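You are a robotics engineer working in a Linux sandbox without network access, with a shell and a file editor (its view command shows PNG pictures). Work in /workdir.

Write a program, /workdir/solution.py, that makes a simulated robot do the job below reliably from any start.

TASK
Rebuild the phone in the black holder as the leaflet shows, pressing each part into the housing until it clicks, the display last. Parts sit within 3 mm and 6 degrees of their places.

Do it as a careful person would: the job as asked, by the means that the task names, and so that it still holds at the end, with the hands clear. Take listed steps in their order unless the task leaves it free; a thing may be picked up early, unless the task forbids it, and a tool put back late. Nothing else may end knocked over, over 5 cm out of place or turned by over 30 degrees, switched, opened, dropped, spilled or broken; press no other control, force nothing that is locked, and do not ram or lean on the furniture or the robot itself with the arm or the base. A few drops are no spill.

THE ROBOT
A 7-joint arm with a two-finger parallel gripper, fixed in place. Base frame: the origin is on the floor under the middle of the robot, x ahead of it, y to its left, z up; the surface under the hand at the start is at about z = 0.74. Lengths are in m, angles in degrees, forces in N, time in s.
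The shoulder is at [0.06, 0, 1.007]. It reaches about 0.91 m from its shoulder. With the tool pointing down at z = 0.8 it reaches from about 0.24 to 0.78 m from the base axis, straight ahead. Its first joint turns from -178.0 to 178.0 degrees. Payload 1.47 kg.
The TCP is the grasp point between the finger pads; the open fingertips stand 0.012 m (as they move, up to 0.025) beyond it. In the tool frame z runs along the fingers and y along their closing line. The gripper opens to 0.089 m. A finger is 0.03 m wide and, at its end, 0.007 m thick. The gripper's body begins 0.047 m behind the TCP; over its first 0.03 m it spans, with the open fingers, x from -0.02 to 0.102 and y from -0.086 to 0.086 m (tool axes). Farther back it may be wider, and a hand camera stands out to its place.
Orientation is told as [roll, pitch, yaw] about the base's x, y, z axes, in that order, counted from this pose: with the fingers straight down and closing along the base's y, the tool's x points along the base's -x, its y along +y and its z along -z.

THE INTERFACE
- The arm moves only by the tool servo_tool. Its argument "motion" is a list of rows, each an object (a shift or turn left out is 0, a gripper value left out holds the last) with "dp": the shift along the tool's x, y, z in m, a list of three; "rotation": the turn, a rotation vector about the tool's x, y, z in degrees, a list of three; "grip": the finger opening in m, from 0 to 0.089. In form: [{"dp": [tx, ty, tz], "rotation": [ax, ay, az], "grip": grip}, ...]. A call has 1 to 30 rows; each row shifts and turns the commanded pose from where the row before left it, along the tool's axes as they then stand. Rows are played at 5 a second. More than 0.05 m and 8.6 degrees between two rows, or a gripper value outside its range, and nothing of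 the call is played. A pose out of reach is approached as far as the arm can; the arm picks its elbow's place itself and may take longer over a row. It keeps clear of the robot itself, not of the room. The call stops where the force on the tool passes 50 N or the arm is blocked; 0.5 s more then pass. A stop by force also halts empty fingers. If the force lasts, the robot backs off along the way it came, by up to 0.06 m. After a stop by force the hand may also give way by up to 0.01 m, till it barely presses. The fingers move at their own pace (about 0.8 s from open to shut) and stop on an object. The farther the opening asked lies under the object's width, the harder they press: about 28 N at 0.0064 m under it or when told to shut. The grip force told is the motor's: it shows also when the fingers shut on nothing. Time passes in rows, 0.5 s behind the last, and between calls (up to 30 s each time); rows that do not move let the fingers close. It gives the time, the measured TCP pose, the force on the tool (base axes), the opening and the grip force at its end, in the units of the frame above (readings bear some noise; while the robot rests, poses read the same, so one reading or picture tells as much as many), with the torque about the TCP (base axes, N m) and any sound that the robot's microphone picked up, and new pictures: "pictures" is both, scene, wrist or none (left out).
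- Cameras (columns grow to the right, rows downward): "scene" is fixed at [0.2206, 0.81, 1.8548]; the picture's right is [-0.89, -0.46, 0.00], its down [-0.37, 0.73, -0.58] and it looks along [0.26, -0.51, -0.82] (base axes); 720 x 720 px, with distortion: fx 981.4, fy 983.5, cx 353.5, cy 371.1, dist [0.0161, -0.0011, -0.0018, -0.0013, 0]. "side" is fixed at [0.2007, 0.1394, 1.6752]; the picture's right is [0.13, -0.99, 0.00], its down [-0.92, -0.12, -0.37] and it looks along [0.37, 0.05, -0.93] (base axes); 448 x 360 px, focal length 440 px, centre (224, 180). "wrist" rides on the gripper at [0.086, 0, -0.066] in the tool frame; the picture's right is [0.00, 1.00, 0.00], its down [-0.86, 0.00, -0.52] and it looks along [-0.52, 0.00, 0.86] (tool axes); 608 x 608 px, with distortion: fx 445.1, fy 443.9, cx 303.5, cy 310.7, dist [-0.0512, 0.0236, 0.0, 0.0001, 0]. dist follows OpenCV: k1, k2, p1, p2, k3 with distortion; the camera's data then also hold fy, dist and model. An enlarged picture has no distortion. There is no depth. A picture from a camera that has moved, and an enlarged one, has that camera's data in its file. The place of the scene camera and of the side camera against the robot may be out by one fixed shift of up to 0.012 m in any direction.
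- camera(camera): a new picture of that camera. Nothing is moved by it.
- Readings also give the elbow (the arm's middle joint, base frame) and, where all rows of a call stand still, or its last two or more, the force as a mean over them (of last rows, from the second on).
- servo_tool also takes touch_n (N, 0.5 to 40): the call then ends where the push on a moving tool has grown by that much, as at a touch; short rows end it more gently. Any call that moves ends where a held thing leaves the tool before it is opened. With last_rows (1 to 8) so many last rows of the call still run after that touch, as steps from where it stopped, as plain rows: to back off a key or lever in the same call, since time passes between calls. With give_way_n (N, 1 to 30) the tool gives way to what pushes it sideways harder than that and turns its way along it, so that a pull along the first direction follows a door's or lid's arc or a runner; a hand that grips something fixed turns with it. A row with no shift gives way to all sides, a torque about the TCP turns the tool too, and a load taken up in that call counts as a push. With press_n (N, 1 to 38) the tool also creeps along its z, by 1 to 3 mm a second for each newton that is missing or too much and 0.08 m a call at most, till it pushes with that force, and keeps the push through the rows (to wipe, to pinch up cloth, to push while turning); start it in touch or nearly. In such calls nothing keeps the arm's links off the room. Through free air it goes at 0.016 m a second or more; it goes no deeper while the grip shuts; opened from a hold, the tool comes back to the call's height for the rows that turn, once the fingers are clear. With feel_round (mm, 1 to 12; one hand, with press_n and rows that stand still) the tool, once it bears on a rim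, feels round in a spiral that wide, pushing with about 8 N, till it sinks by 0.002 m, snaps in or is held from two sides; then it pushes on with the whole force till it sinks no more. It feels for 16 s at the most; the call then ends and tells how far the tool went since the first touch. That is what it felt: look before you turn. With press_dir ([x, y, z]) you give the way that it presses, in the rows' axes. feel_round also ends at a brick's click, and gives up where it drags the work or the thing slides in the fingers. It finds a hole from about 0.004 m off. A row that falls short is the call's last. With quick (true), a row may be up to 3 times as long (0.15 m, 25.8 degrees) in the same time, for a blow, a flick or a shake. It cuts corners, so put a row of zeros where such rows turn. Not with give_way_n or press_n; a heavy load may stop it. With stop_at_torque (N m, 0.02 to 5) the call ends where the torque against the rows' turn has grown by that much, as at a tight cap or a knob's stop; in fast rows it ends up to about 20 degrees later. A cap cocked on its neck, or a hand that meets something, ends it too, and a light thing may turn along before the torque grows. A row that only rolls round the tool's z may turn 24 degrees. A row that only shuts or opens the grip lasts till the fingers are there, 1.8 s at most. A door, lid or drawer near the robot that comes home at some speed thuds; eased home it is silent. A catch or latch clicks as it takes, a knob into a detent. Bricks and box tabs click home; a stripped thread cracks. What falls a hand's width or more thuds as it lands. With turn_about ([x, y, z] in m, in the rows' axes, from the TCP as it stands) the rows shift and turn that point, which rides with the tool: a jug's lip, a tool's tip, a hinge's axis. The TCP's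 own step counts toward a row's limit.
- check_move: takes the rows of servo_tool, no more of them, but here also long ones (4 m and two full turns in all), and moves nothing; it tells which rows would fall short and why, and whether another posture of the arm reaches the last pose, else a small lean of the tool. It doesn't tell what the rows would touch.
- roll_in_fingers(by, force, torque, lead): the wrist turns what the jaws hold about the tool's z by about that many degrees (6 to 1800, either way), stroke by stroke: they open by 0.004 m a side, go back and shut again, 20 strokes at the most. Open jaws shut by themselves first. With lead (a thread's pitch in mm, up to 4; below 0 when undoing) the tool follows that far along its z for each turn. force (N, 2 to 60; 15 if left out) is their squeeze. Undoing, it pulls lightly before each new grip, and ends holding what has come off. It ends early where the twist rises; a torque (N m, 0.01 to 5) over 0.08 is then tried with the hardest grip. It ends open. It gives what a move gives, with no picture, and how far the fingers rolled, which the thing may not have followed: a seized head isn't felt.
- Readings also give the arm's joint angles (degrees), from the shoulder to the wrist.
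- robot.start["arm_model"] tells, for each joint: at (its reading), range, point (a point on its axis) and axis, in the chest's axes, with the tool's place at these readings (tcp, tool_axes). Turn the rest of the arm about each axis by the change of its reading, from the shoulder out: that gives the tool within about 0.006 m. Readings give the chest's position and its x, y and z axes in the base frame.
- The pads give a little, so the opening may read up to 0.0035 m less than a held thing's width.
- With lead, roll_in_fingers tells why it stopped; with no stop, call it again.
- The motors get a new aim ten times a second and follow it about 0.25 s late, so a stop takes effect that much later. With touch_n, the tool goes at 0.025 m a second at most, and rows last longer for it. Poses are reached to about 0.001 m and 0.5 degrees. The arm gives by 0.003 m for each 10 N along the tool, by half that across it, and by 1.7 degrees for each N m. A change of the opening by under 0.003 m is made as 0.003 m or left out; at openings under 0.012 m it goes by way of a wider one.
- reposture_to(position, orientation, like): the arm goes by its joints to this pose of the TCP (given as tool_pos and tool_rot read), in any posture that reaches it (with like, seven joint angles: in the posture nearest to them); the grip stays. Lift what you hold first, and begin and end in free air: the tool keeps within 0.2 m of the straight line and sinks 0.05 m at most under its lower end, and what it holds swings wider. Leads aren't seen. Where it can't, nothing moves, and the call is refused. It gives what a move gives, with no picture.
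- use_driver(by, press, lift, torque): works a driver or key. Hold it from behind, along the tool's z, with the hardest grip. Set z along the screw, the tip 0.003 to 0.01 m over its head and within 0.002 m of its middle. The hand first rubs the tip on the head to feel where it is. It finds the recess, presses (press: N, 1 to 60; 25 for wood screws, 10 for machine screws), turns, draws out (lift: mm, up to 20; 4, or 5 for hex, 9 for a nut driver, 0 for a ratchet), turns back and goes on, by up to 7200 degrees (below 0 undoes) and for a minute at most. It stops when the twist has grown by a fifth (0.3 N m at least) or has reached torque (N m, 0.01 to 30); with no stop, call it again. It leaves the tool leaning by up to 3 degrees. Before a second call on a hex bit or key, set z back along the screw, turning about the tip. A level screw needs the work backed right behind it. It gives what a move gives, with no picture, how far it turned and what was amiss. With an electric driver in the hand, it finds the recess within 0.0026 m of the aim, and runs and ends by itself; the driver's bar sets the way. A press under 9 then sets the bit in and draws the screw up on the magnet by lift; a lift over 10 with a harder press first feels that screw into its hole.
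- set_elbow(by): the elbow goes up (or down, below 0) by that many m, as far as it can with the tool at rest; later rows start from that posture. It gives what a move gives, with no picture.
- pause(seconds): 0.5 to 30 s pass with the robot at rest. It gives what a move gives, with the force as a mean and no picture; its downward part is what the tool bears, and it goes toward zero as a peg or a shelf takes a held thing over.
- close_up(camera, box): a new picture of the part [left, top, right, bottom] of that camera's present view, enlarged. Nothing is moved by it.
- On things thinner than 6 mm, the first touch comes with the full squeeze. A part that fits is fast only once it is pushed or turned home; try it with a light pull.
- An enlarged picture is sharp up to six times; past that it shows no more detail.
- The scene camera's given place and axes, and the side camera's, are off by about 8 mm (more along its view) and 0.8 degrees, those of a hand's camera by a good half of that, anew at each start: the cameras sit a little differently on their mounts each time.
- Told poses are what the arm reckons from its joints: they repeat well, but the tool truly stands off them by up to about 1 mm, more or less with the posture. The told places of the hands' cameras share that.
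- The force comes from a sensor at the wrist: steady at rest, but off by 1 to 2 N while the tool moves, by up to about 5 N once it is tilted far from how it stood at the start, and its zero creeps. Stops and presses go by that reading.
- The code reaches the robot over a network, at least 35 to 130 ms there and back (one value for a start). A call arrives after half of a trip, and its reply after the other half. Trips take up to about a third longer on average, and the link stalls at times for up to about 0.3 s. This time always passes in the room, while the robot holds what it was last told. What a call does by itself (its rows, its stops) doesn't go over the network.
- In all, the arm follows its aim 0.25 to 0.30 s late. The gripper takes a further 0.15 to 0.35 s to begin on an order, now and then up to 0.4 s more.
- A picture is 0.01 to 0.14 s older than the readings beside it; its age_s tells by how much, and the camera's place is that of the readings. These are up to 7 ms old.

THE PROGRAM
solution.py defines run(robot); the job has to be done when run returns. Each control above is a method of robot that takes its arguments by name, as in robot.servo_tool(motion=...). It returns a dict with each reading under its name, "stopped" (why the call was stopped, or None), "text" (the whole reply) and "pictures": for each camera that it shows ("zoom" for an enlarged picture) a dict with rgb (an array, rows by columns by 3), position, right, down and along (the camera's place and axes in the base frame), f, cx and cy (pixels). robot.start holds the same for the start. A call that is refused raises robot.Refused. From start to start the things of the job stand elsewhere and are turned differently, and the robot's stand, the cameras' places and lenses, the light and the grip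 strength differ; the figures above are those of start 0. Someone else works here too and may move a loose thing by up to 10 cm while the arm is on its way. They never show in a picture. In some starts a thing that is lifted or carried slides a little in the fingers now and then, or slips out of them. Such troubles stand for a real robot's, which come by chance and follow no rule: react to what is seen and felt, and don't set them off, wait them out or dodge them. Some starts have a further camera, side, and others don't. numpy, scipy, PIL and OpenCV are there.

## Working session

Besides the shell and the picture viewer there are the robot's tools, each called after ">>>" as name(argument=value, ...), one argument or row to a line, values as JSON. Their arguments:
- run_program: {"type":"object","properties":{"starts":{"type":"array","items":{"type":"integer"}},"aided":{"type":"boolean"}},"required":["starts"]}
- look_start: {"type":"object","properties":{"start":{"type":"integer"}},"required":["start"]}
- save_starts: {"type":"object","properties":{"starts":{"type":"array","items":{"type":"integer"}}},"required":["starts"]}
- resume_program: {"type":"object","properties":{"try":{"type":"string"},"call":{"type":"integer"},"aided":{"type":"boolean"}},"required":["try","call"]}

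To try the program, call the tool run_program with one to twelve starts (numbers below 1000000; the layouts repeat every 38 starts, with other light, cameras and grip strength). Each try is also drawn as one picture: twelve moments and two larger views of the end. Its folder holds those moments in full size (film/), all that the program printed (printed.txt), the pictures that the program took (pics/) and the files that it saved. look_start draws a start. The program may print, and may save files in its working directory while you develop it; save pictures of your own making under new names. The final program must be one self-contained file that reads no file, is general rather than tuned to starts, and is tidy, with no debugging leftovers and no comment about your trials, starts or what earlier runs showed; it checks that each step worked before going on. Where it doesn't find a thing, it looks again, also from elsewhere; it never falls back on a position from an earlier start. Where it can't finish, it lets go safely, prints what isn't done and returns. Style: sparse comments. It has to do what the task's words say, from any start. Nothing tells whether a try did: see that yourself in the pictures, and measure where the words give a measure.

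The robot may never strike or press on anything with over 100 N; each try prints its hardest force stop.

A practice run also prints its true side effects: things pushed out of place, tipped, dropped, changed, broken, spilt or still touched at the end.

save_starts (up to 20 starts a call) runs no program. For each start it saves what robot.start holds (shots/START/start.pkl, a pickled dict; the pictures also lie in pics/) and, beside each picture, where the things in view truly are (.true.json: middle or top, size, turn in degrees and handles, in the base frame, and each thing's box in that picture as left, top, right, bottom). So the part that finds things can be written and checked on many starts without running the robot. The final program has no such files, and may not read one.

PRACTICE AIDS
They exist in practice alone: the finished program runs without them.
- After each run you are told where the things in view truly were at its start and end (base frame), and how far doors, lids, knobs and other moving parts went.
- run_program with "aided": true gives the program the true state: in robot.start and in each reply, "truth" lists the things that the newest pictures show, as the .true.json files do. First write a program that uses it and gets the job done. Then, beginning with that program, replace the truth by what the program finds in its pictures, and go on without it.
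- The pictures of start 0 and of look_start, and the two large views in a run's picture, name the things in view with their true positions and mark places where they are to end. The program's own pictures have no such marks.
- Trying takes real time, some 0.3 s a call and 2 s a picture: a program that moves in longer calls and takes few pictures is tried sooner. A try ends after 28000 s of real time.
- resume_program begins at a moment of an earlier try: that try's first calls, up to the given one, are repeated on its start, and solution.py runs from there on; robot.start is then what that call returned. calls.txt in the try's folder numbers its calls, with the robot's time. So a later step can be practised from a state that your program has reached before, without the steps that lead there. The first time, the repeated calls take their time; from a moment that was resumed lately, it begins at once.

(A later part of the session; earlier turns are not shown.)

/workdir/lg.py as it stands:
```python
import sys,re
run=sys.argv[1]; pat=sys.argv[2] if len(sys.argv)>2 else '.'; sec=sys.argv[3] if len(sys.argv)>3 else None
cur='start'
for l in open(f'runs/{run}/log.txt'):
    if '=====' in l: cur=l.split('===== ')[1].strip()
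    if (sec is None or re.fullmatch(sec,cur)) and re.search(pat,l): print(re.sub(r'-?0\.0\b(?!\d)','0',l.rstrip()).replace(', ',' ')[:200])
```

>>> run_program(
  starts=[6,9,10,12,13,15,16,17,18,19,20,21],
)

```text
start 6: the program ran to its end; ended at 779 s after 624 calls; force stops 0; side effects: none; picture: runs/039_start6/film.png
truly, at the start (base frame, m): phone housing middle [0.622, 0.38, 0.755], turned -71.0 degrees; main board middle [0.581, 0.53, 0.754], turned -71.0 degrees; flat battery middle [0.433, 0.53, 0.75], turned -133.0 degrees; main camera middle [0.655, -0.04, 0.754], turned -93.0 degrees; earpiece middle [0.586, -0.029, 0.754], turned -103.0 degrees; selfie camera middle [0.646, -0.095, 0.754], turned -104.0 degrees; loudspeaker middle [0.515, 0.063, 0.754], turned -94.0 degrees; charging module middle [0.503, -0.006, 0.754], turned -105.0 degrees; vibration motor middle [0.577, -0.083, 0.754], turned -99.0 degrees; shield can middle [0.505, 0.334, 0.753], turned -69.0 degrees; display link middle [0.489, 0.386, 0.753], turned -78.0 degrees; link cover middle [0.473, 0.439, 0.752], turned -70.0 degrees; motor bracket middle [0.456, 0.496, 0.752], turned -75.0 degrees; display panel middle [0.638, 0.045, 0.752], turned -101.0 degrees; large parts board middle [0.557, 0.439, 0.746], turned -73.0 degrees; phone clip middle [0.516, 0.638, 0.788], turned -90.0 degrees
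truly, at the end (base frame, m): phone housing middle [0.61, 0.19, 0.757], turned -90.0 degrees; main board middle [0.612, 0.172, 0.758], turned -90.0 degrees; flat battery middle [0.612, 0.201, 0.758], turned -90.0 degrees; main camera middle [0.663, 0.171, 0.758], turned -90.0 degrees; earpiece middle [0.665, 0.191, 0.758], turned -91.0 degrees; selfie camera middle [0.665, 0.211, 0.758], turned -91.0 degrees; loudspeaker middle [0.558, 0.173, 0.758], turned -90.0 degrees; charging module middle [0.558, 0.194, 0.758], turned -90.0 degrees; shield can middle [0.604, 0.172, 0.76], turned -90.0 degrees; display link middle [0.64, 0.172, 0.759], turned -88.0 degrees; link cover middle [0.64, 0.172, 0.761], turned -89.0 degrees; motor bracket middle [0.558, 0.201, 0.76], turned -89.0 degrees; display panel middle [0.61, 0.19, 0.762], turned -90.0 degrees; small parts board middle [0.584, -0.009, 0.746], turned -99.0 degrees; phone leaflet middle [0.856, 0.248, 0.873], turned -87.0 degrees; large parts board middle [0.557, 0.439, 0.746], turned -73.0 degrees
Trying again: the battery is not where it was seen.
The phone is rebuilt.

start 9: the program ran to its end; ended at 744 s after 589 calls; force stops 0; side effects: none; picture: runs/039_start9/film.png
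truly, at the start (base frame, m): phone housing middle [0.711, 0.354, 0.755], turned -79.0 degrees; main board middle [0.692, 0.507, 0.754], turned -79.0 degrees; flat battery middle [0.548, 0.417, 0.751], turned -98.0 degrees; main camera middle [0.706, -0.042, 0.754], turned -89.0 degrees; earpiece middle [0.636, -0.036, 0.754], turned -99.0 degrees; selfie camera middle [0.701, -0.097, 0.754], turned -100.0 degrees; loudspeaker middle [0.558, 0.051, 0.754], turned -90.0 degrees; charging module middle [0.552, -0.019, 0.754], turned -101.0 degrees; vibration motor middle [0.632, -0.091, 0.754], turned -95.0 degrees; shield can middle [0.589, 0.324, 0.753], turned -77.0 degrees; display link middle [0.581, 0.379, 0.753], turned -86.0 degrees; link cover middle [0.573, 0.433, 0.753], turned -80.0 degrees; motor bracket middle [0.563, 0.492, 0.752], turned -85.0 degrees; display panel middle [0.683, 0.042, 0.752], turned -97.0 degrees; small parts board middle [0.633, -0.016, 0.746], turned -95.0 degrees
truly, at the end (base frame, m): phone housing middle [0.66, 0.19, 0.757], turned -90.0 degrees; main board middle [0.662, 0.173, 0.758], turned -90.0 degrees; flat battery middle [0.662, 0.202, 0.758], turned -90.0 degrees; main camera middle [0.713, 0.171, 0.758], turned -90.0 degrees; earpiece middle [0.715, 0.191, 0.758], turned -91.0 degrees; loudspeaker middle [0.608, 0.173, 0.758], turned -89.0 degrees; charging module middle [0.608, 0.194, 0.758], turned -90.0 degrees; shield can middle [0.654, 0.173, 0.76], turned -91.0 degrees; display link middle [0.69, 0.172, 0.759], turned -91.0 degrees; link cover middle [0.69, 0.172, 0.761], turned -90.0 degrees; motor bracket middle [0.608, 0.201, 0.76], turned -90.0 degrees; display panel middle [0.66, 0.19, 0.762],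 turned -90.0 degrees; small parts board middle [0.633, -0.016, 0.746], turned -95.0 degrees; phone leaflet middle [0.919, 0.136, 0.873], turned -91.0 degrees; large parts board middle [0.655, 0.421, 0.746], turned -81.0 degrees
The phone is rebuilt.

start 10: the program ran to its end; ended at 807 s after 621 calls; force stops 0; side effects: none; picture: runs/039_start10/film.png
truly, at the start (base frame, m): phone housing middle [0.713, 0.057, 0.755], turned -90.0 degrees; main board middle [0.723, 0.211, 0.754], turned -90.0 degrees; flat battery middle [0.609, 0.293, 0.744], turned 7.0 degrees; main camera middle [0.637, -0.302, 0.754], turned -93.0 degrees; earpiece middle [0.568, -0.291, 0.754], turned -103.0 degrees; selfie camera middle [0.628, -0.356, 0.754], turned -104.0 degrees; loudspeaker middle [0.497, -0.198, 0.754], turned -94.0 degrees; charging module middle [0.486, -0.267, 0.754], turned -105.0 degrees; vibration motor middle [0.559, -0.345, 0.754], turned -99.0 degrees; shield can middle [0.587, 0.05, 0.753], turned -88.0 degrees; display link middle [0.589, 0.105, 0.753], turned -97.0 degrees; link cover middle [0.591, 0.16, 0.752], turned -89.0 degrees; motor bracket middle [0.593, 0.22, 0.752], turned -96.0 degrees; display panel middle [0.621, -0.216, 0.752], turned -101.0 degrees; small parts board middle [0.566, -0.27, 0.746], turned -99.0 degrees; large parts board middle [0.67, 0.133, 0.746], turned -92.0 degrees
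truly, at the end (base frame, m): phone housing middle [0.66, -0.06, 0.757], turned -90.0 degrees; main board middle [0.663, -0.078, 0.758], turned -90.0 degrees; flat battery middle [0.663, -0.049, 0.758], turned -90.0 degrees; main camera middle [0.714, -0.08, 0.758], turned -90.0 degrees; earpiece middle [0.715, -0.059, 0.758], turned -90.0 degrees; loudspeaker middle [0.609, -0.077, 0.758], turned -90.0 degrees; charging module middle [0.609, -0.056, 0.758], turned -90.0 degrees; shield can middle [0.655, -0.078, 0.76], turned -90.0 degrees; link cover middle [0.691, -0.078, 0.761], turned -91.0 degrees; motor bracket middle [0.609, -0.049, 0.76], turned -90.0 degrees; display panel middle [0.66, -0.06, 0.762], turned -90.0 degrees; large parts board middle [0.67, 0.133, 0.746], turned -92.0 degrees; phone leaflet middle [0.921, -0.009, 0.873], turned -90.0 degrees; small parts board middle [0.566, -0.27, 0.746], turned -99.0 degrees
The phone is rebuilt.

start 12: the program ran to its end; ended at 928 s after 622 calls; force stops 0; side effects: none; picture: runs/039_start12/film.png
truly, at the start (base frame, m): phone housing middle [0.639, 0.13, 0.755], turned -112.0 degrees; main board middle [0.708, 0.269, 0.754], turned -112.0 degrees; flat battery middle [0.627, 0.303, 0.751], turned 41.0 degrees; main camera middle [0.712, -0.229, 0.754], turned -98.0 degrees; earpiece middle [0.644, -0.212, 0.754], turned -108.0 degrees; selfie camera middle [0.698, -0.282, 0.754], turned -109.0 degrees; loudspeaker middle [0.581, -0.113, 0.754], turned -99.0 degrees; charging module middle [0.564, -0.181, 0.754], turned -110.0 degrees; vibration motor middle [0.63, -0.265, 0.754], turned -104.0 degrees; shield can middle [0.521, 0.173, 0.753], turned -110.0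 degrees; display link middle [0.544, 0.223, 0.753], turned -119.0 degrees; link cover middle [0.567, 0.273, 0.752], turned -111.0 degrees; motor bracket middle [0.591, 0.327, 0.753], turned -118.0 degrees; display panel middle [0.703, -0.142, 0.752], turned -106.0 degrees; phone clip middle [0.616, 0.438, 0.788], turned -90.0 degrees; large parts board middle [0.629, 0.217, 0.746], turned -114.0 degrees
truly, at the end (base frame, m): phone housing middle [0.71, -0.01, 0.757], turned -91.0 degrees; main board middle [0.713, -0.027, 0.758], turned -91.0 degrees; flat battery middle [0.713, 0.002, 0.758], turned -91.0 degrees; main camera middle [0.764, -0.03, 0.758], turned -91.0 degrees; earpiece middle [0.765, -0.009, 0.758], turned -91.0 degrees; selfie camera middle [0.765, 0.01, 0.758], turned 89.0 degrees; loudspeaker middle [0.581, -0.113, 0.754], turned -99.0 degrees; charging module middle [0.564, -0.181, 0.754], turned -110.0 degrees; vibration motor middle [0.659, 0.012, 0.759], turned -91.0 degrees; shield can middle [0.521, 0.173, 0.753], turned -110.0 degrees; display link middle [0.544, 0.223, 0.753], turned -119.0 degrees; link cover middle [0.567, 0.273, 0.752], turned -111.0 degrees; motor bracket middle [0.591, 0.327, 0.752], turned -118.0 degrees; display panel middle [0.703, -0.142, 0.752], turned -106.0 degrees; small parts board middle [0.644, -0.191, 0.746], turned -104.0 degrees; large parts board middle [0.629, 0.217, 0.746], turned -114.0 degrees
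Trying again: the vibration motor did not go in.
Trying again: something is in the fingers' way at the vibration motor.
Trying again: the vibration motor slipped out.
Trying again: the vibration motor did not go in.
Trying again: the vibration motor had to be pushed into the open.
Trying again: the vibration motor had to be pushed into the open.
Trying again: the vibration motor had to be pushed into the open.
Trying again: the vibration motor had to be pushed into the open.
Trying again: the vibration motor had to be pushed into the open.
Trying again: the vibration motor had to be pushed into the open.
Trying again: the vibration motor had to be pushed into the open.
Trying again: the vibration motor is not where it was seen.
Trying again: the vibration motor had to be pushed into the open.
Trying again: the vibration motor had to be pushed into the open.
Trying again: the vibration motor had to be pushed into the open.
Trying again: the vibration motor had to be pushed into the open.
Trying again: the vibration motor had to be pushed into the open.
Trying again: the vibration motor had to be pushed into the open.
Trying again: the vibration motor had to be pushed into the open.
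Trying again: the vibration motor had to be pushed into the open.
Stopped: a step kept failing.
Not fitted: vibration motor, charging module, loudspeaker, display link, shield can, motor bracket, link cover, display.

start 13: the program ran to its end; ended at 783 s after 616 calls; force stops 0; side effects: none; picture: runs/039_start13/film.png
truly, at the start (base frame, m): phone housing middle [0.371, -0.614, 0.755], turned -178.0 degrees; main board middle [0.526, -0.619, 0.754], turned -178.0 degrees; flat battery middle [0.541, -0.411, 0.744], turned -131.0 degrees; main camera middle [-0.011, -0.608, 0.754], turned 178.0 degrees; earpiece middle [-0.002, -0.538, 0.754], turned 168.0 degrees; selfie camera middle [-0.066, -0.6, 0.754], turned 167.0 degrees; loudspeaker middle [0.089, -0.465, 0.754], turned 177.0 degrees; charging module middle [0.019, -0.456, 0.754], turned 166.0 degrees; vibration motor middle [-0.056, -0.531, 0.754], turned 172.0 degrees; shield can middle [0.361, -0.489, 0.753], turned -176.0 degrees; display link middle [0.416, -0.489, 0.753], turned 175.0 degrees; link cover middle [0.471, -0.489, 0.752], turned -177.0 degrees; motor bracket middle [0.531, -0.489, 0.752], turned 176.0 degrees; display panel middle [0.074, -0.589, 0.752], turned 170.0 degrees; small parts board middle [0.019, -0.536, 0.746], turned 172.0 degrees
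truly, at the end (base frame, m): phone housing middle [0.24, -0.56, 0.757], turned 180.0 degrees; main board middle [0.223, -0.562, 0.758], turned 180.0 degrees; flat battery middle [0.252, -0.562, 0.758], turned 180.0 degrees; main camera middle [0.221, -0.613, 0.758], turned 180.0 degrees; earpiece middle [0.241, -0.615, 0.758], turned 180.0 degrees; loudspeaker middle [0.223, -0.508, 0.758], turned 180.0 degrees; charging module middle [0.244, -0.508, 0.758], turned 179.0 degrees; shield can middle [0.223, -0.554, 0.76], turned 180.0 degrees; link cover middle [0.222, -0.59, 0.761], turned -179.0 degrees; motor bracket middle [0.251, -0.508, 0.76], turned 180.0 degrees; display panel middle [0.24, -0.56, 0.762], turned -180.0 degrees; phone leaflet middle [0.248, -0.812, 0.873], turned -180.0 degrees; large parts board middle [0.446, -0.569, 0.746], turned -180.0 degrees; small parts board middle [0.019, -0.536, 0.746], turned 172.0 degrees
The phone is rebuilt.

start 15: the program ran to its end; ended at 798 s after 614 calls; force stops 0; side effects: none; picture: runs/039_start15/film.png
truly, at the start (base frame, m): phone housing middle [0.586, 0.235, 0.755], turned -111.0 degrees; main board middle [0.651, 0.375, 0.754], turned -111.0 degrees; flat battery middle [0.469, 0.385, 0.746], turned 18.0 degrees; main camera middle [0.682, -0.178, 0.754], turned -92.0 degrees; earpiece middle [0.613, -0.169, 0.754], turned -102.0 degrees; selfie camera middle [0.675, -0.233, 0.754], turned -103.0 degrees; loudspeaker middle [0.54, -0.077, 0.754], turned -93.0 degrees; charging module middle [0.53, -0.147, 0.754], turned -104.0 degrees; vibration motor middle [0.605, -0.223, 0.754], turned -98.0 degrees; shield can middle [0.467, 0.275, 0.753], turned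 -109.0 degrees; display link middle [0.489, 0.326, 0.753], turned -118.0 degrees; link cover middle [0.51, 0.376, 0.752], turned -110.0 degrees; motor bracket middle [0.534, 0.431, 0.752], turned -117.0 degrees; display panel middle [0.664, -0.093, 0.752], turned -100.0 degrees; small parts board middle [0.611, -0.148, 0.746], turned -98.0 degrees; green wide plug middle [0.432, -0.463, 0.744], turned -90.0 degrees
truly, at the end (base frame, m): phone housing middle [0.61, 0.09, 0.757], turned -90.0 degrees; main board middle [0.613, 0.073, 0.758], turned -90.0 degrees; flat battery middle [0.613, 0.102, 0.758], turned -90.0 degrees; main camera middle [0.664, 0.071, 0.758], turned -91.0 degrees; loudspeaker middle [0.559, 0.073, 0.758], turned -90.0 degrees; charging module middle [0.559, 0.094, 0.758], turned -89.0 degrees; shield can middle [0.605, 0.073, 0.76], turned -91.0 degrees; link cover middle [0.641, 0.073, 0.761], turned -90.0 degrees; motor bracket middle [0.559, 0.101, 0.76], turned -91.0 degrees; display panel middle [0.61, 0.09, 0.762], turned -90.0 degrees; phone leaflet middle [0.867, 0.115, 0.873], turned -89.0 degrees; large parts board middle [0.574, 0.322, 0.746], turned -113.0 degrees; small parts board middle [0.611, -0.148, 0.746], turned -98.0 degrees
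Trying again: the housing slipped out.
The phone is rebuilt.

start 16: the program ran to its end; ended at 1092 s after 763 calls; force stops 2, the hardest at 50 N; side effects: none; picture: runs/039_start16/film.png
truly, at the start (base frame, m): phone housing middle [0.6, 0.393, 0.755], turned -111.0 degrees; main board middle [0.665, 0.533, 0.754], turned -111.0 degrees; flat battery middle [0.418, 0.299, 0.742], turned -82.0 degrees; main camera middle [0.692, -0.004, 0.754], turned -85.0 degrees; earpiece middle [0.622, -0.003, 0.754], turned -95.0 degrees; selfie camera middle [0.691, -0.059, 0.754], turned -96.0 degrees; loudspeaker middle [0.538, 0.078, 0.754], turned -86.0 degrees; charging module middle [0.537, 0.008, 0.754], turned -97.0 degrees; vibration motor middle [0.621, -0.058, 0.754], turned -91.0 degrees; shield can middle [0.481, 0.432, 0.753], turned -109.0 degrees; display link middle [0.502, 0.483, 0.753], turned -118.0 degrees; link cover middle [0.524, 0.534, 0.752], turned -110.0 degrees; motor bracket middle [0.547, 0.589, 0.752], turned -117.0 degrees; display panel middle [0.663, 0.078, 0.752], turned -93.0 degrees; small parts board middle [0.617, 0.017, 0.746], turned -91.0 degrees
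truly, at the end (base frame, m): phone housing middle [0.61, 0.24, 0.757], turned -90.0 degrees; main board middle [0.612, 0.223, 0.758], turned -90.0 degrees; flat battery middle [0.612, 0.252, 0.758], turned -90.0 degrees; main camera middle [0.663, 0.221, 0.758], turned -90.0 degrees; earpiece middle [0.665, 0.241, 0.758], turned -90.0 degrees; selfie camera middle [0.665, 0.261, 0.758], turned -86.0 degrees; loudspeaker middle [0.558, 0.223, 0.758], turned -90.0 degrees; charging module middle [0.558, 0.244, 0.758], turned -90.0 degrees; vibration motor middle [0.558, 0.261, 0.758], turned -90.0 degrees; shield can middle [0.604, 0.223, 0.76], turned -91.0 degrees; display link middle [0.64, 0.222, 0.759], turned -90.0 degrees; link cover middle [0.516, 0.519, 0.744], turned 67.0 degrees; motor bracket middle [0.633, 0.57, 0.744], turned 11.0 degrees; display panel middle [0.663, 0.078, 0.752], turned -93.0 degrees; large parts board middle [0.588, 0.483, 0.746], turned -113.0 degrees; pouch cell middle [0.59, 0.702, 0.756], turned -86.0 degrees
Trying again: the motor bracket slipped out.
Trying again: the motor bracket is no longer where it was.
Trying again: the motor bracket slipped out.
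Trying again: the hand did not get where it was going.
Trying again: the motor bracket slipped out.
Trying again: the motor bracket is not where it was seen.
Trying again: the motor bracket is not where it was seen.
Trying again: the motor bracket is not where it was seen.
Trying again: the motor bracket is not where it was seen.
Trying again: the motor bracket is not where it was seen.
Trying again: the motor bracket is not where it was seen.
Trying again: the motor bracket is not where it was seen.
Trying again: the motor bracket is not where it was seen.
Trying again: the motor bracket is not where it was seen.
Trying again: the hand did not get where it was going.
Trying again: the motor bracket is not where it was seen.
Trying again: the motor bracket is not where it was seen.
Trying again: the hand did not get where it was going.
Trying again: the motor bracket is not where it was seen.
Trying again: the motor bracket is not where it was seen.
Stopped: a step kept failing.
Not fitted: motor bracket, link cover, display.

start 17: the program ran to its end; ended at 1283 s after 939 calls; force stops 0; side effects: none; picture: runs/039_start17/film.png
truly, at the start (base frame, m): phone housing middle [0.631, 0.267, 0.755], turned -100.0 degrees; main board middle [0.667, 0.418, 0.754], turned -100.0 degrees; flat battery middle [0.505, 0.265, 0.752], turned 80.0 degrees; main camera middle [0.597, -0.124, 0.754], turned -112.0 degrees; earpiece middle [0.535, -0.092, 0.754], turned -122.0 degrees; selfie camera middle [0.571, -0.173, 0.754], turned -123.0 degrees; loudspeaker middle [0.496, 0.018, 0.754], turned -113.0 degrees; charging module middle [0.464, -0.044, 0.754], turned -124.0 degrees; vibration motor middle [0.509, -0.141, 0.754], turned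 -118.0 degrees; shield can middle [0.507, 0.282, 0.755], turned -97.0 degrees; display link middle [0.518, 0.336, 0.753], turned -107.0 degrees; link cover middle [0.529, 0.39, 0.752], turned -99.0 degrees; motor bracket middle [0.541, 0.449, 0.752], turned -106.0 degrees; display panel middle [0.608, -0.038, 0.752], turned -120.0 degrees; large parts board middle [0.602, 0.35, 0.746], turned -102.0 degrees
truly, at the end (base frame, m): phone housing middle [0.389, 0.111, 0.743], turned -83.0 degrees; main board middle [0.394, 0.094, 0.744], turned -83.0 degrees; flat battery middle [0.39, 0.123, 0.744], turned -83.0 degrees; main camera middle [0.444, 0.099, 0.744], turned -83.0 degrees; earpiece middle [0.443, 0.12, 0.744], turned -84.0 degrees; loudspeaker middle [0.34, 0.088, 0.744], turned -81.0 degrees; charging module middle [0.337, 0.109, 0.744], turned -82.0 degrees; shield can middle [0.386, 0.093, 0.746], turned -81.0 degrees; display link middle [0.421, 0.098, 0.745], turned -83.0 degrees; link cover middle [0.69, 0.123, 0.754], turned -90.0 degrees; motor bracket middle [0.336, 0.116, 0.746], turned -83.0 degrees; display panel middle [0.608, -0.038, 0.752], turned -120.0 degrees; phone leaflet middle [0.876, 0.055, 0.873], turned -86.0 degrees; small parts board middle [0.54, -0.072, 0.746], turned -118.0 degrees; large parts board middle [0.602, 0.35, 0.746], turned -102.0 degrees
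Trying again: the link cover did not go in.
Trying again: the link cover slipped out.
Trying again: the link cover did not go in.
Trying again: the link cover did not go in.
Trying again: the link cover slipped out.
Trying again: the link cover slipped out.
Trying again: the link cover did not go in.
Trying again: something is in the fingers' way at the link cover.
Trying again: the link cover slipped out.
Trying again: the link cover did not go in.
Trying again: the link cover is not where it was seen.
Trying again: the link cover is not where it was seen.
Trying again: the link cover is not where it was seen.
Trying again: the link cover is not where it was seen.
Trying again: the link cover is not where it was seen.
Trying again: the link cover is not where it was seen.
Trying again: the link cover is not where it was seen.
Trying again: the link cover is not where it was seen.
Stopped: a step kept failing.
Not fitted: link cover, display.

start 18: the program ran to its end; ended at 867 s after 633 calls; force stops 0; side effects: none; picture: runs/039_start18/film.png
truly, at the start (base frame, m): phone housing middle [0.695, 0.247, 0.755], turned -96.0 degrees; main board middle [0.721, 0.4, 0.754], turned -96.0 degrees; flat battery middle [0.714, 0.506, 0.742], turned -87.0 degrees; main camera middle [0.69, -0.052, 0.754], turned -53.0 degrees; earpiece middle [0.63, -0.088, 0.754], turned -63.0 degrees; selfie camera middle [0.718, -0.099, 0.754], turned -64.0 degrees; loudspeaker middle [0.516, -0.063, 0.754], turned -54.0 degrees; charging module middle [0.552, -0.123, 0.754], turned -65.0 degrees; vibration motor middle [0.658, -0.135, 0.754], turned -59.0 degrees; shield can middle [0.569, 0.255, 0.753], turned -94.0 degrees; display link middle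 [0.577, 0.31, 0.753], turned -103.0 degrees; link cover middle [0.585, 0.364, 0.752], turned -95.0 degrees; motor bracket middle [0.593, 0.423, 0.752], turned -102.0 degrees; display panel middle [0.622, 0.003, 0.752], turned -61.0 degrees; small parts board middle [0.615, -0.073, 0.746], turned -59.0 degrees
truly, at the end (base frame, m): phone housing middle [0.66, 0.14, 0.757], turned -90.0 degrees; main board middle [0.662, 0.123, 0.758], turned -90.0 degrees; flat battery middle [0.662, 0.152, 0.758], turned -90.0 degrees; main camera middle [0.713, 0.121, 0.758], turned -89.0 degrees; loudspeaker middle [0.608, 0.123, 0.758], turned -91.0 degrees; charging module middle [0.608, 0.144, 0.758], turned -90.0 degrees; shield can middle [0.654, 0.123, 0.76], turned -90.0 degrees; link cover middle [0.69, 0.123, 0.761], turned -90.0 degrees; motor bracket middle [0.608, 0.151, 0.76], turned -90.0 degrees; display panel middle [0.66, 0.14, 0.762], turned -90.0 degrees; large parts board middle [0.66, 0.328, 0.746], turned -98.0 degrees; small parts board middle [0.615, -0.073, 0.746], turned -59.0 degrees; phone leaflet middle [0.926, 0.122, 0.873], turned -92.0 degrees
Trying again: the link cover did not go in.
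Trying again: something is in the fingers' way at the link cover.
Trying again: the link cover slipped out.
The phone is rebuilt.

start 19: the program ran to its end; ended at 1078 s after 735 calls; force stops 0; side effects: none; picture: runs/039_start19/film.png
truly, at the start (base frame, m): phone housing middle [0.684, 0.01, 0.755], turned -87.0 degrees; main board middle [0.686, 0.165, 0.754], turned -87.0 degrees; flat battery middle [0.433, -0.02, 0.742], turned -21.0 degrees; main camera middle [0.634, -0.323, 0.754], turned -80.0 degrees; earpiece middle [0.564, -0.328, 0.754], turned -90.0 degrees; selfie camera middle [0.638, -0.378, 0.754], turned -91.0 degrees; loudspeaker middle [0.474, -0.255, 0.754], turned -81.0 degrees; charging module middle [0.479, -0.324, 0.754], turned -92.0 degrees; vibration motor middle [0.568, -0.383, 0.754], turned -86.0 degrees; shield can middle [0.559, -0.003, 0.753], turned -85.0 degrees; display link middle [0.558, 0.052, 0.753], turned -94.0 degrees; link cover middle [0.557, 0.107, 0.752], turned -86.0 degrees; motor bracket middle [0.555, 0.167, 0.752], turned -93.0 degrees; display panel middle [0.598, -0.244, 0.752], turned -88.0 degrees; small parts board middle [0.558, -0.309, 0.746], turned -86.0 degrees
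truly, at the end (base frame, m): phone housing middle [0.61, -0.11, 0.757], turned -90.0 degrees; main board middle [0.613, -0.127, 0.758], turned -90.0 degrees; flat battery middle [0.613, -0.098, 0.758], turned -90.0 degrees; main camera middle [0.664, -0.129, 0.758], turned -90.0 degrees; earpiece middle [0.665, -0.109, 0.758], turned -90.0 degrees; selfie camera middle [0.665, -0.089, 0.758], turned -90.0 degrees; loudspeaker middle [0.559, -0.127, 0.758], turned -90.0 degrees; charging module middle [0.559, -0.106, 0.758], turned -92.0 degrees; vibration motor middle [0.559, -0.089, 0.758], turned -90.0 degrees; shield can middle [0.559, -0.003, 0.753], turned -85.0 degrees; display link middle [0.641, -0.127, 0.759], turned -80.0 degrees; link cover middle [0.557, 0.107, 0.752], turned -86.0 degrees; motor bracket middle [0.555, 0.167, 0.752], turned -93.0 degrees; display panel middle [0.598, -0.244, 0.752], turned -88.0 degrees; phone leaflet middle [0.879, -0.11, 0.873], turned -90.0 degrees; small parts board middle [0.558, -0.309, 0.746], turned -86.0 degrees
Trying again: the display link did not go in.
Trying again: the display link slipped out.
Trying again: the display link did not go in.
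Trying again: something is in the fingers' way at the display link.
Trying again: the display link had to be pushed into the open.
Trying again: the display link is not where it was seen.
Trying again: something is in the fingers' way at the display link.
Trying again: the display link slipped out.
Trying again: the display link did not go in.
Trying again: the display link had to be pushed into the open.
Trying again: the display link is not where it was seen.
Trying again: something is in the fingers' way at the display link.
Trying again: something is in the fingers' way at the display link.
Trying again: something is in the fingers' way at the display link.
Trying again: the display link had to be pushed into the open.
Trying again: the display link is not where it was seen.
Trying again: the display link slipped out.
Trying again: the display link did not go in.
Trying again: something is in the fingers' way at the display link.
Trying again: the display link had to be pushed into the open.
Stopped: a step kept failing.
Not fitted: display link, shield can, motor bracket, link cover, display.

start 20: the program ran to its end; ended at 883 s after 684 calls; force stops 0; side effects: none; picture: runs/039_start20/film.png
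truly, at the start (base frame, m): phone housing middle [0.668, 0.33, 0.755], turned -87.0 degrees; main board middle [0.67, 0.485, 0.754], turned -87.0 degrees; flat battery middle [0.694, 0.447, 0.75], turned 82.0 degrees; main camera middle [0.685, -0.006, 0.754], turned -60.0 degrees; earpiece middle [0.621, -0.034, 0.754], turned -70.0 degrees; selfie camera middle [0.707, -0.057, 0.754], turned -71.0 degrees; loudspeaker middle [0.511, 0.005, 0.754], turned -61.0 degrees; charging module middle [0.539, -0.059, 0.754], turned -72.0 degrees; vibration motor middle [0.643, -0.085, 0.754], turned -66.0 degrees; shield can middle [0.543, 0.319, 0.753], turned -85.0 degrees; display link middle [0.542, 0.374, 0.753], turned -94.0 degrees; link cover middle [0.541, 0.429, 0.752], turned -86.0 degrees; motor bracket middle [0.54, 0.488, 0.752], turned -93.0 degrees; display panel middle [0.625, 0.057, 0.752], turned -68.0 degrees; phone clip middle [0.516, 0.638, 0.788], turned -90.0 degrees; large parts board middle [0.621, 0.405, 0.746], turned -89.0 degrees
truly, at the end (base frame, m): phone housing middle [0.61, 0.19, 0.757], turned -90.0 degrees; main board middle [0.612, 0.173, 0.758], turned -90.0 degrees; flat battery middle [0.612, 0.202, 0.758], turned -90.0 degrees; main camera middle [0.663, 0.171, 0.758], turned -90.0 degrees; earpiece middle [0.665, 0.191, 0.758], turned -90.0 degrees; loudspeaker middle [0.558, 0.173, 0.758], turned -91.0 degrees; charging module middle [0.558, 0.194, 0.758], turned -91.0 degrees; shield can middle [0.604, 0.173, 0.76], turned -90.0 degrees; display link middle [0.64, 0.172, 0.759], turned -89.0 degrees; link cover middle [0.64, 0.172, 0.761], turned -93.0 degrees; motor bracket middle [0.558, 0.201, 0.76], turned -90.0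 degrees; display panel middle [0.61, 0.19, 0.762], turned -90.0 degrees; small parts board middle [0.608, -0.018, 0.746], turned -66.0 degrees; large parts board middle [0.621, 0.405, 0.746], turned -89.0 degrees; phone leaflet middle [0.889, 0.189, 0.873], turned -92.0 degrees
Trying again: the housing slipped out.
Trying again: the housing had to be pushed into the open.
Trying again: the housing had to be pushed into the open.
Trying again: the housing slipped out.
The phone is rebuilt.

start 21: the program ran to its end; ended at 808 s after 642 calls; force stops 0; side effects: none; picture: runs/039_start21/film.png
truly, at the start (base frame, m): phone housing middle [0.41, -0.534, 0.755], turned 172.0 degrees; main board middle [0.561, -0.566, 0.754], turned 172.0 degrees; flat battery middle [0.558, -0.472, 0.746], turned -176.0 degrees; main camera middle [0.055, -0.596, 0.754], turned -174.0 degrees; earpiece middle [0.055, -0.526, 0.754], turned 176.0 degrees; selfie camera middle [0.0, -0.596, 0.754], turned 175.0 degrees; loudspeaker middle [0.135, -0.441, 0.754], turned -175.0 degrees; charging module middle [0.065, -0.441, 0.754], turned 174.0 degrees; vibration motor middle [0.0, -0.526, 0.754], turned -180.0 degrees; shield can middle [0.422, -0.409, 0.753], turned 174.0 degrees; display link middle [0.476, -0.419, 0.753], turned 165.0 degrees; link cover middle [0.53, -0.428, 0.752], turned 173.0 degrees; motor bracket middle [0.589, -0.439, 0.752], turned 166.0 degrees; display panel middle [0.137, -0.566, 0.752], turned 178.0 degrees; small parts board middle [0.075, -0.521, 0.746], turned -180.0 degrees; green wide plug middle [-0.263, -0.382, 0.744], turned 180.0 degrees
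truly, at the end (base frame, m): phone housing middle [0.29, -0.56, 0.757], turned 180.0 degrees; main board middle [0.272, -0.562, 0.758], turned 180.0 degrees; flat battery middle [0.301, -0.562, 0.758], turned 180.0 degrees; main camera middle [0.27, -0.613, 0.758], turned -180.0 degrees; earpiece middle [0.291, -0.615, 0.758], turned 179.0 degrees; loudspeaker middle [0.273, -0.508, 0.758], turned 180.0 degrees; charging module middle [0.294, -0.508, 0.758], turned 179.0 degrees; shield can middle [0.272, -0.554, 0.76], turned 179.0 degrees; link cover middle [0.272, -0.59, 0.761], turned -180.0 degrees; motor bracket middle [0.301, -0.508, 0.76], turned 180.0 degrees; display panel middle [0.29, -0.56, 0.762], turned -180.0 degrees; phone leaflet middle [0.334, -0.774, 0.873], turned 178.0 degrees; large parts board middle [0.491, -0.503, 0.746], turned 170.0 degrees; small parts board middle [0.075, -0.521, 0.746], turned -180.0 degrees
Trying again: the battery is not where it was seen.
The phone is rebuilt.
```

```bash
cd /workdir && python lg.py 039_start12 . "vibration motor" | head -40 | cut -c1-170; echo; python lg.py 039_start19 . "display link" | head -32 | cut -c1-170
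```

```text
[396 c305 p82] ===== vibration motor
[396 c305 p82] plan vibration motor [12.34 [180 0 6 1 10]] [630.98 -265.62 750.11 0 0 -90.06]
[404 c309 p83] sight vibration motor [[1.0 [-0.4 0.39 2.64 0 0 0]]]
[409 c311 p83] touch -0.24 6.98
[409 c312 p83] plan vibration motor [12.34 [180 0 6 1 10]] [631.36 -265.36 752.52 0 0 -90.06]
[412 c315 p84] sight vibration motor [[1.0 [0.23 0.14 0 0 0 0]]]
[418 c319 p84] depth 4.11 2.23 [-0.27 -0.24 -0.28]
[421 c322 p85] sight vibration motor [[0.98 [0.09 0.87 0.16 1.44 -1.46 0]]]
[427 c326 p86] phone [-0.76 0.35 1.27 0 0 0.09] 0.9 0.25
[427 c327 p87] sight vibration motor [[0.98 [0.22 0.19 0.14 1.44 -1.28 0]]]
[427 c327 p87] over [0.52 -1.13 9.39 0 0 0.03]
[439 c337 p88] sight vibration motor [[0.99 [0.08 -0.1 0.15 1.42 -1.39 0]]]
[439 c337 p88] over [-0.04 -0.29 8.03 0.2 0.2 0.21]
[442 c338 p88] put [0 0.86 2.04 0.3 0.1 0.2]
[445 c341 p89] sight vibration motor [[0.15 [-0.04 0.46 0 0 0 0]] [0.44 [9.03 -2.06 0 0 0 0]] [0.36 [2.01 3.47 0 0 0 0]]]
[450 c345 p89] TROUBLE misplaced
[450 c345 p89] plan vibration motor [50.84 [180 0 60 1 10]] [659.95 12.82 759.83 0 0 -89.89]
[457 c350 p90] sight vibration motor [[1.0 [1.53 -2.92 3.19 0 0 0]]]
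[461 c352 p90] touch 0.57 3.76
[462 c353 p90] plan vibration motor [9.76 [180 0 0 1 10]] [657.04 11.18 763.59 0 0 -89.89]
[469 c359 p91] sight vibration motor [[1.0 [-0.07 0.71 0 0 0 0]]]
[473 c361 p91] depth 0.7 -1.2 [-0.4 0 0.5]
[473 c361 p91] TROUBLE something is in the fingers' way at the vibration motor
[475 c363 p91] plan vibration motor [9.76 [0 0 0 1 10]] [657.75 11.26 763.59 0 0 -89.89]
[484 c368 p92] sight vibration motor [[0.99 [-0.43 -0.42 -0.18 0 0 0]]]
[488 c370 p92] touch 0.19 3.77
[489 c371 p92] plan vibration motor [9.76 [0 0 0 1 10]] [657.33 11.56 763.6 0 0 -89.89]
[492 c374 p93] sight vibration motor [[0.99 [0.19 -0.17 0 0 0 0]]]
[496 c377 p93] depth 4.11 2.21 [-0.41 -0.03 -0.32]
[499 c379 p93] TROUBLE the vibration motor slipped out
[502 c382 p94] sight vibration motor [[0.99 [2.48 0.67 0 0 0 0]]]
[502 c382 p94] TROUBLE misplaced
[502 c382 p94] plan vibration motor [70.77 [90 0 -18 1 10]] [659.76 10.33 759.23 0 0 -90.1]
[507 c385 p95] sight vibration motor [[1.0 [-0.84 -0.33 -1.83 0 0 0]]]
[512 c387 p95] touch 0.26 -2.18
[512 c388 p95] plan vibration motor [216.76 [90 0 -6 1 10]] [659.69 11.17 757.65 0 0 -90.1]
[512 c388 p95] shove vibration motor [659.69 11.17 757.65 0 0 -90.1] [[53.95 [23.5 0 26.78] [-80 0 0]]]
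[524 c393 p95] shoved [0.35 5.13 0.27] [0.13 80 0] stopped in row 5: the force on the tool changed by as much as was asked; the commanded pose now lies on the row's line 
[524 c394 p95] TROUBLE the vibration motor had to be pushed into the open
[527 c396 p95] plan vibration motor [101.04 [90 0 24 1 10]] [660.04 16.3 757.65 0 0 -90.1]

[485 c369 p93] ===== display link
[485 c369 p93] plan display link [6.78 [0 0 -6 1 10]] [556.49 54.08 749.13 0 0 -93.9]
[489 c373 p94] sight display link [[1.0 [0.41 0.47 3.47 0 0 0.09]]]
[494 c375 p94] touch -0.14 7.73
[495 c376 p94] plan display link [6.77 [0 0 -6 1 10]] [556.94 53.76 752.47 0 0 -93.82]
[498 c379 p95] sight display link [[1.0 [-0.11 0.22 0 0 0 -0.23]]]
[503 c382 p95] depth 3.77 1.89 [-0.36 -0.54 0.38]
[506 c385 p96] sight display link [[0.87 [0.09 -0.7 0.07 2.71 2.65 0.13]]]
[511 c389 p97] phone [-0.46 0.43 0.04 0 0 -0.42] 0.98 0.65
[511 c390 p98] sight display link [[0.89 [-0.17 0.45 0.08 2.73 2.75 -0.19]]]
[511 c390 p98] over [-0.38 0.55 8.21 0.1 0.2 0.46]
[512 c392 p99] sight display link [[0.87 [0.13 -0.19 0.01 2.74 2.59 -0.03]]]
[512 c392 p99] over [0.3 -0.1 6.52 0.1 0.2 -0.04]
[514 c393 p99] put [0.7 0.4 3.72 0.1 0.2 -0.04]
[517 c396 p100] sight display link [[1.0 [-0.04 -0.32 0 0 0 -3.39]]]
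[525 c400 p100] squared 6.49 7.2 0.1
[527 c403 p101] sight display link [[1.0 [-0.25 0.3 0 0 0 5.05]]]
[535 c407 p101] squared 6.62 6.8 0.3
[538 c410 p102] sight display link [[1.0 [-0.46 0.15 0 0 0 9.74]]]
[538 c410 p102] TROUBLE misplaced
[538 c410 p102] plan display link [17.3 [0 0 -18 1 5]] [640.12 -125.48 760.09 0 0 -80.48]
[542 c414 p103] sight display link [[1.0 [0.01 -0.17 0.72 0 0 0.18]]]
[547 c416 p103] touch -1.56 0.46
[548 c417 p103] plan display link [29.66 [0 0 48 1 5]] [639.59 -123.8 759.25 0 0 -80.29]
[557 c424 p104] sight display link [[1.0 [2.63 0.2 0 0 0 -0.02]]]
[562 c427 p104] depth 0.3 -0.55 [-0.2 0.2 1.1]
[566 c430 p104] TROUBLE the display link slipped out
[569 c433 p105] sight display link [[0.85 [0.29 0.35 0 0 0 9.11]]]
[580 c439 p105] squared 6.12 8.0 0
[583 c442 p106] sight display link [[1.0 [0.54 0.15 0 0 0 9.68]]]
[590 c446 p106] squared 6.02 8.0 0.1
[593 c449 p107] sight display link [[1.0 [0.5 -0.43 0 0 0 9.58]]]
```

```bash
cd /workdir && python lg.py 039_start17 . "link cover" | head -42 | cut -c1-170; echo; python lg.py 039_start18 . "link cover" | head -20 | cut -c1-170; echo;  python lg.py 039_start16 . "motor bracket" | head -30 | cut -c1-170
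```

```text
[666 c525 p122] ===== link cover
[666 c525 p122] plan link cover [8.04 [180 0 0 1 10]] [529.28 390.05 751.23 0 0 -98.45]
[673 c529 p123] sight link cover [[0.93 [0.69 -0.35 1.23 0 0 -0.06]]]
[678 c531 p123] touch 0.28 7.98
[678 c532 p123] plan link cover [8.04 [180 0 0 1 10]] [528.87 389.62 752.73 0 0 -98.51]
[681 c535 p124] sight link cover [[0.79 [-0.03 -0.07 0 0 0 -0.08]]]
[686 c538 p124] depth 3.93 2.03 [-0.72 -0.32 0.03]
[689 c541 p125] sight link cover [[0.89 [0.97 0.76 0.51 8.23 -0.95 -1.48]]]
[695 c545 p126] phone [0.58 0.52 -0.37 0 0 -0.06] 0.89 0.43
[695 c546 p127] sight link cover [[0.9 [0.06 0.27 0.41 8.29 -0.84 -1.52]]]
[695 c546 p127] over [-0.12 -0.09 8.91 0 0 0.09]
[696 c548 p128] sight link cover [[0.94 [-0.16 0.26 0.3 8.84 -0.71 -1.0]]]
[696 c548 p128] over [-0.39 0.01 6.3 0 0 0.09]
[698 c549 p128] put [-0.49 -0.19 4.8 0 0 0.09]
[700 c552 p129] sight link cover [[0.79 [1.73 -1.3 0 0 0 2.69]]]
[708 c556 p129] squared 6.37 21.1 0.2
[711 c559 p130] sight link cover [[0.85 [1.85 -1.71 0 0 0 2.31]]]
[711 c559 p130] TROUBLE misplaced
[711 c559 p130] plan link cover [48.01 [180 -4.5 6 1 10]] [689.04 120.18 761.75 0 0 -87.77]
[715 c563 p131] sight link cover [[0.91 [0.7 -0.28 -0.66 0 0 0.14]]]
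[715 c563 p131] plan link cover [81.31 [180 -4.5 6 1 10]] [688.8 119.08 760.45 0 0 -87.63]
[718 c566 p132] sight link cover [[0.89 [-0.13 0.27 0 0 0 -0.04]]]
[721 c568 p132] depth 1.23 -0.65 [-1.1 -0.1 1.0]
[725 c571 p132] TROUBLE the link cover slipped out
[733 c577 p134] sight link cover [[1.0 [-0.35 0.45 1.49 0 0 -2.55]]]
[733 c577 p134] found link cover 0.8 [690.95 122.3 761.94 0 0 -82.5]
[733 c578 p135] sight link cover [[1.0 [-0.26 0.22 0 0 0 7.55]]]
[750 c586 p135] squared 6.98 21.1 0.1
[753 c589 p136] sight link cover [[0.82 [-0.66 -0.32 0 0 0 7.38]]]
[760 c593 p136] squared 7.01 21.1 0
[763 c596 p137] sight link cover [[0.89 [-0.13 -0.09 0 0 0 7.47]]]
[763 c596 p137] TROUBLE misplaced
[763 c596 p137] plan link cover [50.43 [180 4.5 42 1 5]] [690.65 122.16 761.75 0 0 -82.61]
[769 c601 p138] sight link cover [[1.0 [0.08 -0.35 -0.55 0 0 -0.04]]]
[774 c603 p138] touch 0.25 0.99
[775 c604 p138] plan link cover [59.29 [180 4.5 42 1 5]] [690.31 122.06 761.44 0 0 -82.64]
[777 c607 p139] sight link cover [[0.96 [-0.03 0.23 0 0 0 0.02]]]
[790 c616 p139] depth 3.58 2.53 [-2.71 1.54 6.21]
[793 c619 p140] sight link cover [[0.94 [0.5 0.87 -0.55 1.75 0.37 -0.25]]]
[797 c623 p141] phone [-0.21 0.23 1.1 0 0 -1.97] 0.19 0.45
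[797 c624 p142] sight link cover [[0.95 [-0.33 -0.72 -0.24 1.41 1.67 -0.32]]]
[797 c624 p142] over [0.45 -0.59 7.61 -0.08 -0.2 -0.37]

[717 c527 p116] ===== link cover
[717 c527 p116] plan link cover [8.06 [180 0 0 1 10]] [584.19 366.0 754.07 0 0 -95.3]
[726 c531 p117] sight link cover [[0.99 [0.7 0.56 0.06 0 0 -0.03]]]
[731 c533 p117] touch -0.48 7.15
[732 c534 p117] plan link cover [8.06 [180 0 0 1 10]] [584.64 364.92 753.65 0 0 -95.33]
[734 c537 p118] sight link cover [[0.96 [0.28 -0.06 0 0 0 -0.09]]]
[739 c540 p118] depth 4.65 2.4 [-0.64 0.5 -0.09]
[743 c543 p119] sight link cover [[0.8 [-0.87 -0.56 2.03 -8.11 0.16 0.27]]]
[748 c547 p120] phone [-0.87 0.04 -0.11 0 0 -0.33] 0.87 0.49
[748 c548 p121] sight link cover [[0.95 [0.43 0.03 0.09 -8.22 0.5 0.23]]]
[748 c548 p121] over [0.82 0.97 10.03 0.1 0.1 0.15]
[750 c550 p122] sight link cover [[0.96 [-0.3 0.08 -0.07 -8.62 0.66 -0.12]]]
[750 c550 p122] over [-0.07 0.01 8.96 0.1 0.1 0.15]
[752 c551 p122] put [-0.26 -0.23 5.36 0 0.1 0.15]
[754 c554 p123] sight link cover [[0.37 [4.29 0.87 0 0 0 -1.51]] [0.39 [4.28 0.86 0 0 0 -1.56]] [0.13 [0.74 -0.57 0 0 0 -49.74]]]
[754 c554 p123] TROUBLE misplaced
[754 c554 p123] plan link cover [79.3 [180 4.5 -18 1 5]] [690.77 123.71 762.23 0 0 -90.32]
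[759 c558 p124] sight link cover [[0.1 [0.33 0.82 0.84 0 0 0.07]] [0.82 [0.52 1.52 6.25 0 0 -4.06]] [0.83 [0.51 1.52 6.25 0 0 -4.07]]]
[765 c560 p124] touch -1.0 5.25
[765 c561 p124] plan link cover [8.11 [180 0 0 1 10]] [692.26 122.05 767.47 0 0 -94.39]

[614 c470 p108] ===== motor bracket
[614 c470 p108] plan motor bracket [15.35 [180 0 18 1 10]] [547.62 588.71 752.64 0 0 -117.41]
[622 c475 p109] sight motor bracket [[1.0 [-0.09 0.38 0.74 0 0 0.05]]]
[627 c477 p109] touch -0.28 7.91
[628 c478 p109] plan motor bracket [15.35 [180 0 18 1 10]] [547.94 588.5 753.1 0 0 -117.36]
[630 c481 p110] sight motor bracket [[0.99 [-0.22 0.08 0 0 0 0.01]]]
[635 c484 p110] depth 4.2 2.48 [-0.01 1.74 -0.69]
[639 c486 p110] TROUBLE the motor bracket slipped out
[647 c493 p112] sight motor bracket [[1.0 [-1.42 0.24 -6.67 0 0 1.48]]]
[647 c493 p112] found motor bracket 0.8 [634.34 567.31 744.51 0 0 -168.82]
[647 c493 p112] plan motor bracket [128.35 [180 12.0 42 1 5]] [634.34 567.31 744.51 0 0 -168.82]
[654 c496 p113] sight motor bracket [[0.98 [-1.16 -0.54 0.87 0 0 0.05]]]
[657 c498 p113] touch 6.75 6.95
[658 c499 p113] plan motor bracket [48.63 [180 12.0 42 1 10]] [636.42 568.16 752.14 0 0 -168.77]
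[664 c504 p114] sight motor bracket [[0.35 [0.19 0.22 0 0 0 0.52]]]
[664 c504 p114] TROUBLE the motor bracket is no longer where it was
[667 c506 p114] plan motor bracket [75.26 [180 -12.0 42 1 5]] [636.42 568.16 752.14 0 0 -168.77]
[670 c510 p115] sight motor bracket [[0.99 [0.89 -0.15 -6.89 0 0 0.03]]]
[675 c512 p115] touch 0 0.07
[676 c513 p115] plan motor bracket [146.65 [180 12.0 42 1 5]] [635.52 568.13 745.25 0 0 -168.74]
[683 c519 p116] sight motor bracket [[0.97 [-0.01 0.09 0 0 0 -0.04]]]
[686 c521 p116] depth 0.9 -0.15 [2.0 0.5 -0.6]
[690 c524 p116] TROUBLE the motor bracket slipped out
[698 c531 p118] sight motor bracket [[0.99 [-0.33 -0.17 -6.9 0 0 0.97]]]
[698 c531 p118] found motor bracket 0.8 [632.96 568.49 744.28 0 0 -169.34]
[698 c531 p118] plan motor bracket [203.01 [180 -12.0 48 1 5]] [632.96 568.49 744.28 0 0 -169.34]
[706 c535 p119] sight motor bracket [[1.0 [-0.64 -0.13 0.45 0 0 0.14]]]
[710 c537 p119] touch 0.51 0.05
[711 c538 p119] plan motor bracket [187.03 [180 12.0 42 1 5]] [633.53 568.73 745.24 0 0 -169.2]
[711 c538 p119] shove motor bracket [633.53 568.73 745.24 0 0 -169.2] [[468.35 [34.0 0 24.55] [-10 0 0]]]
```

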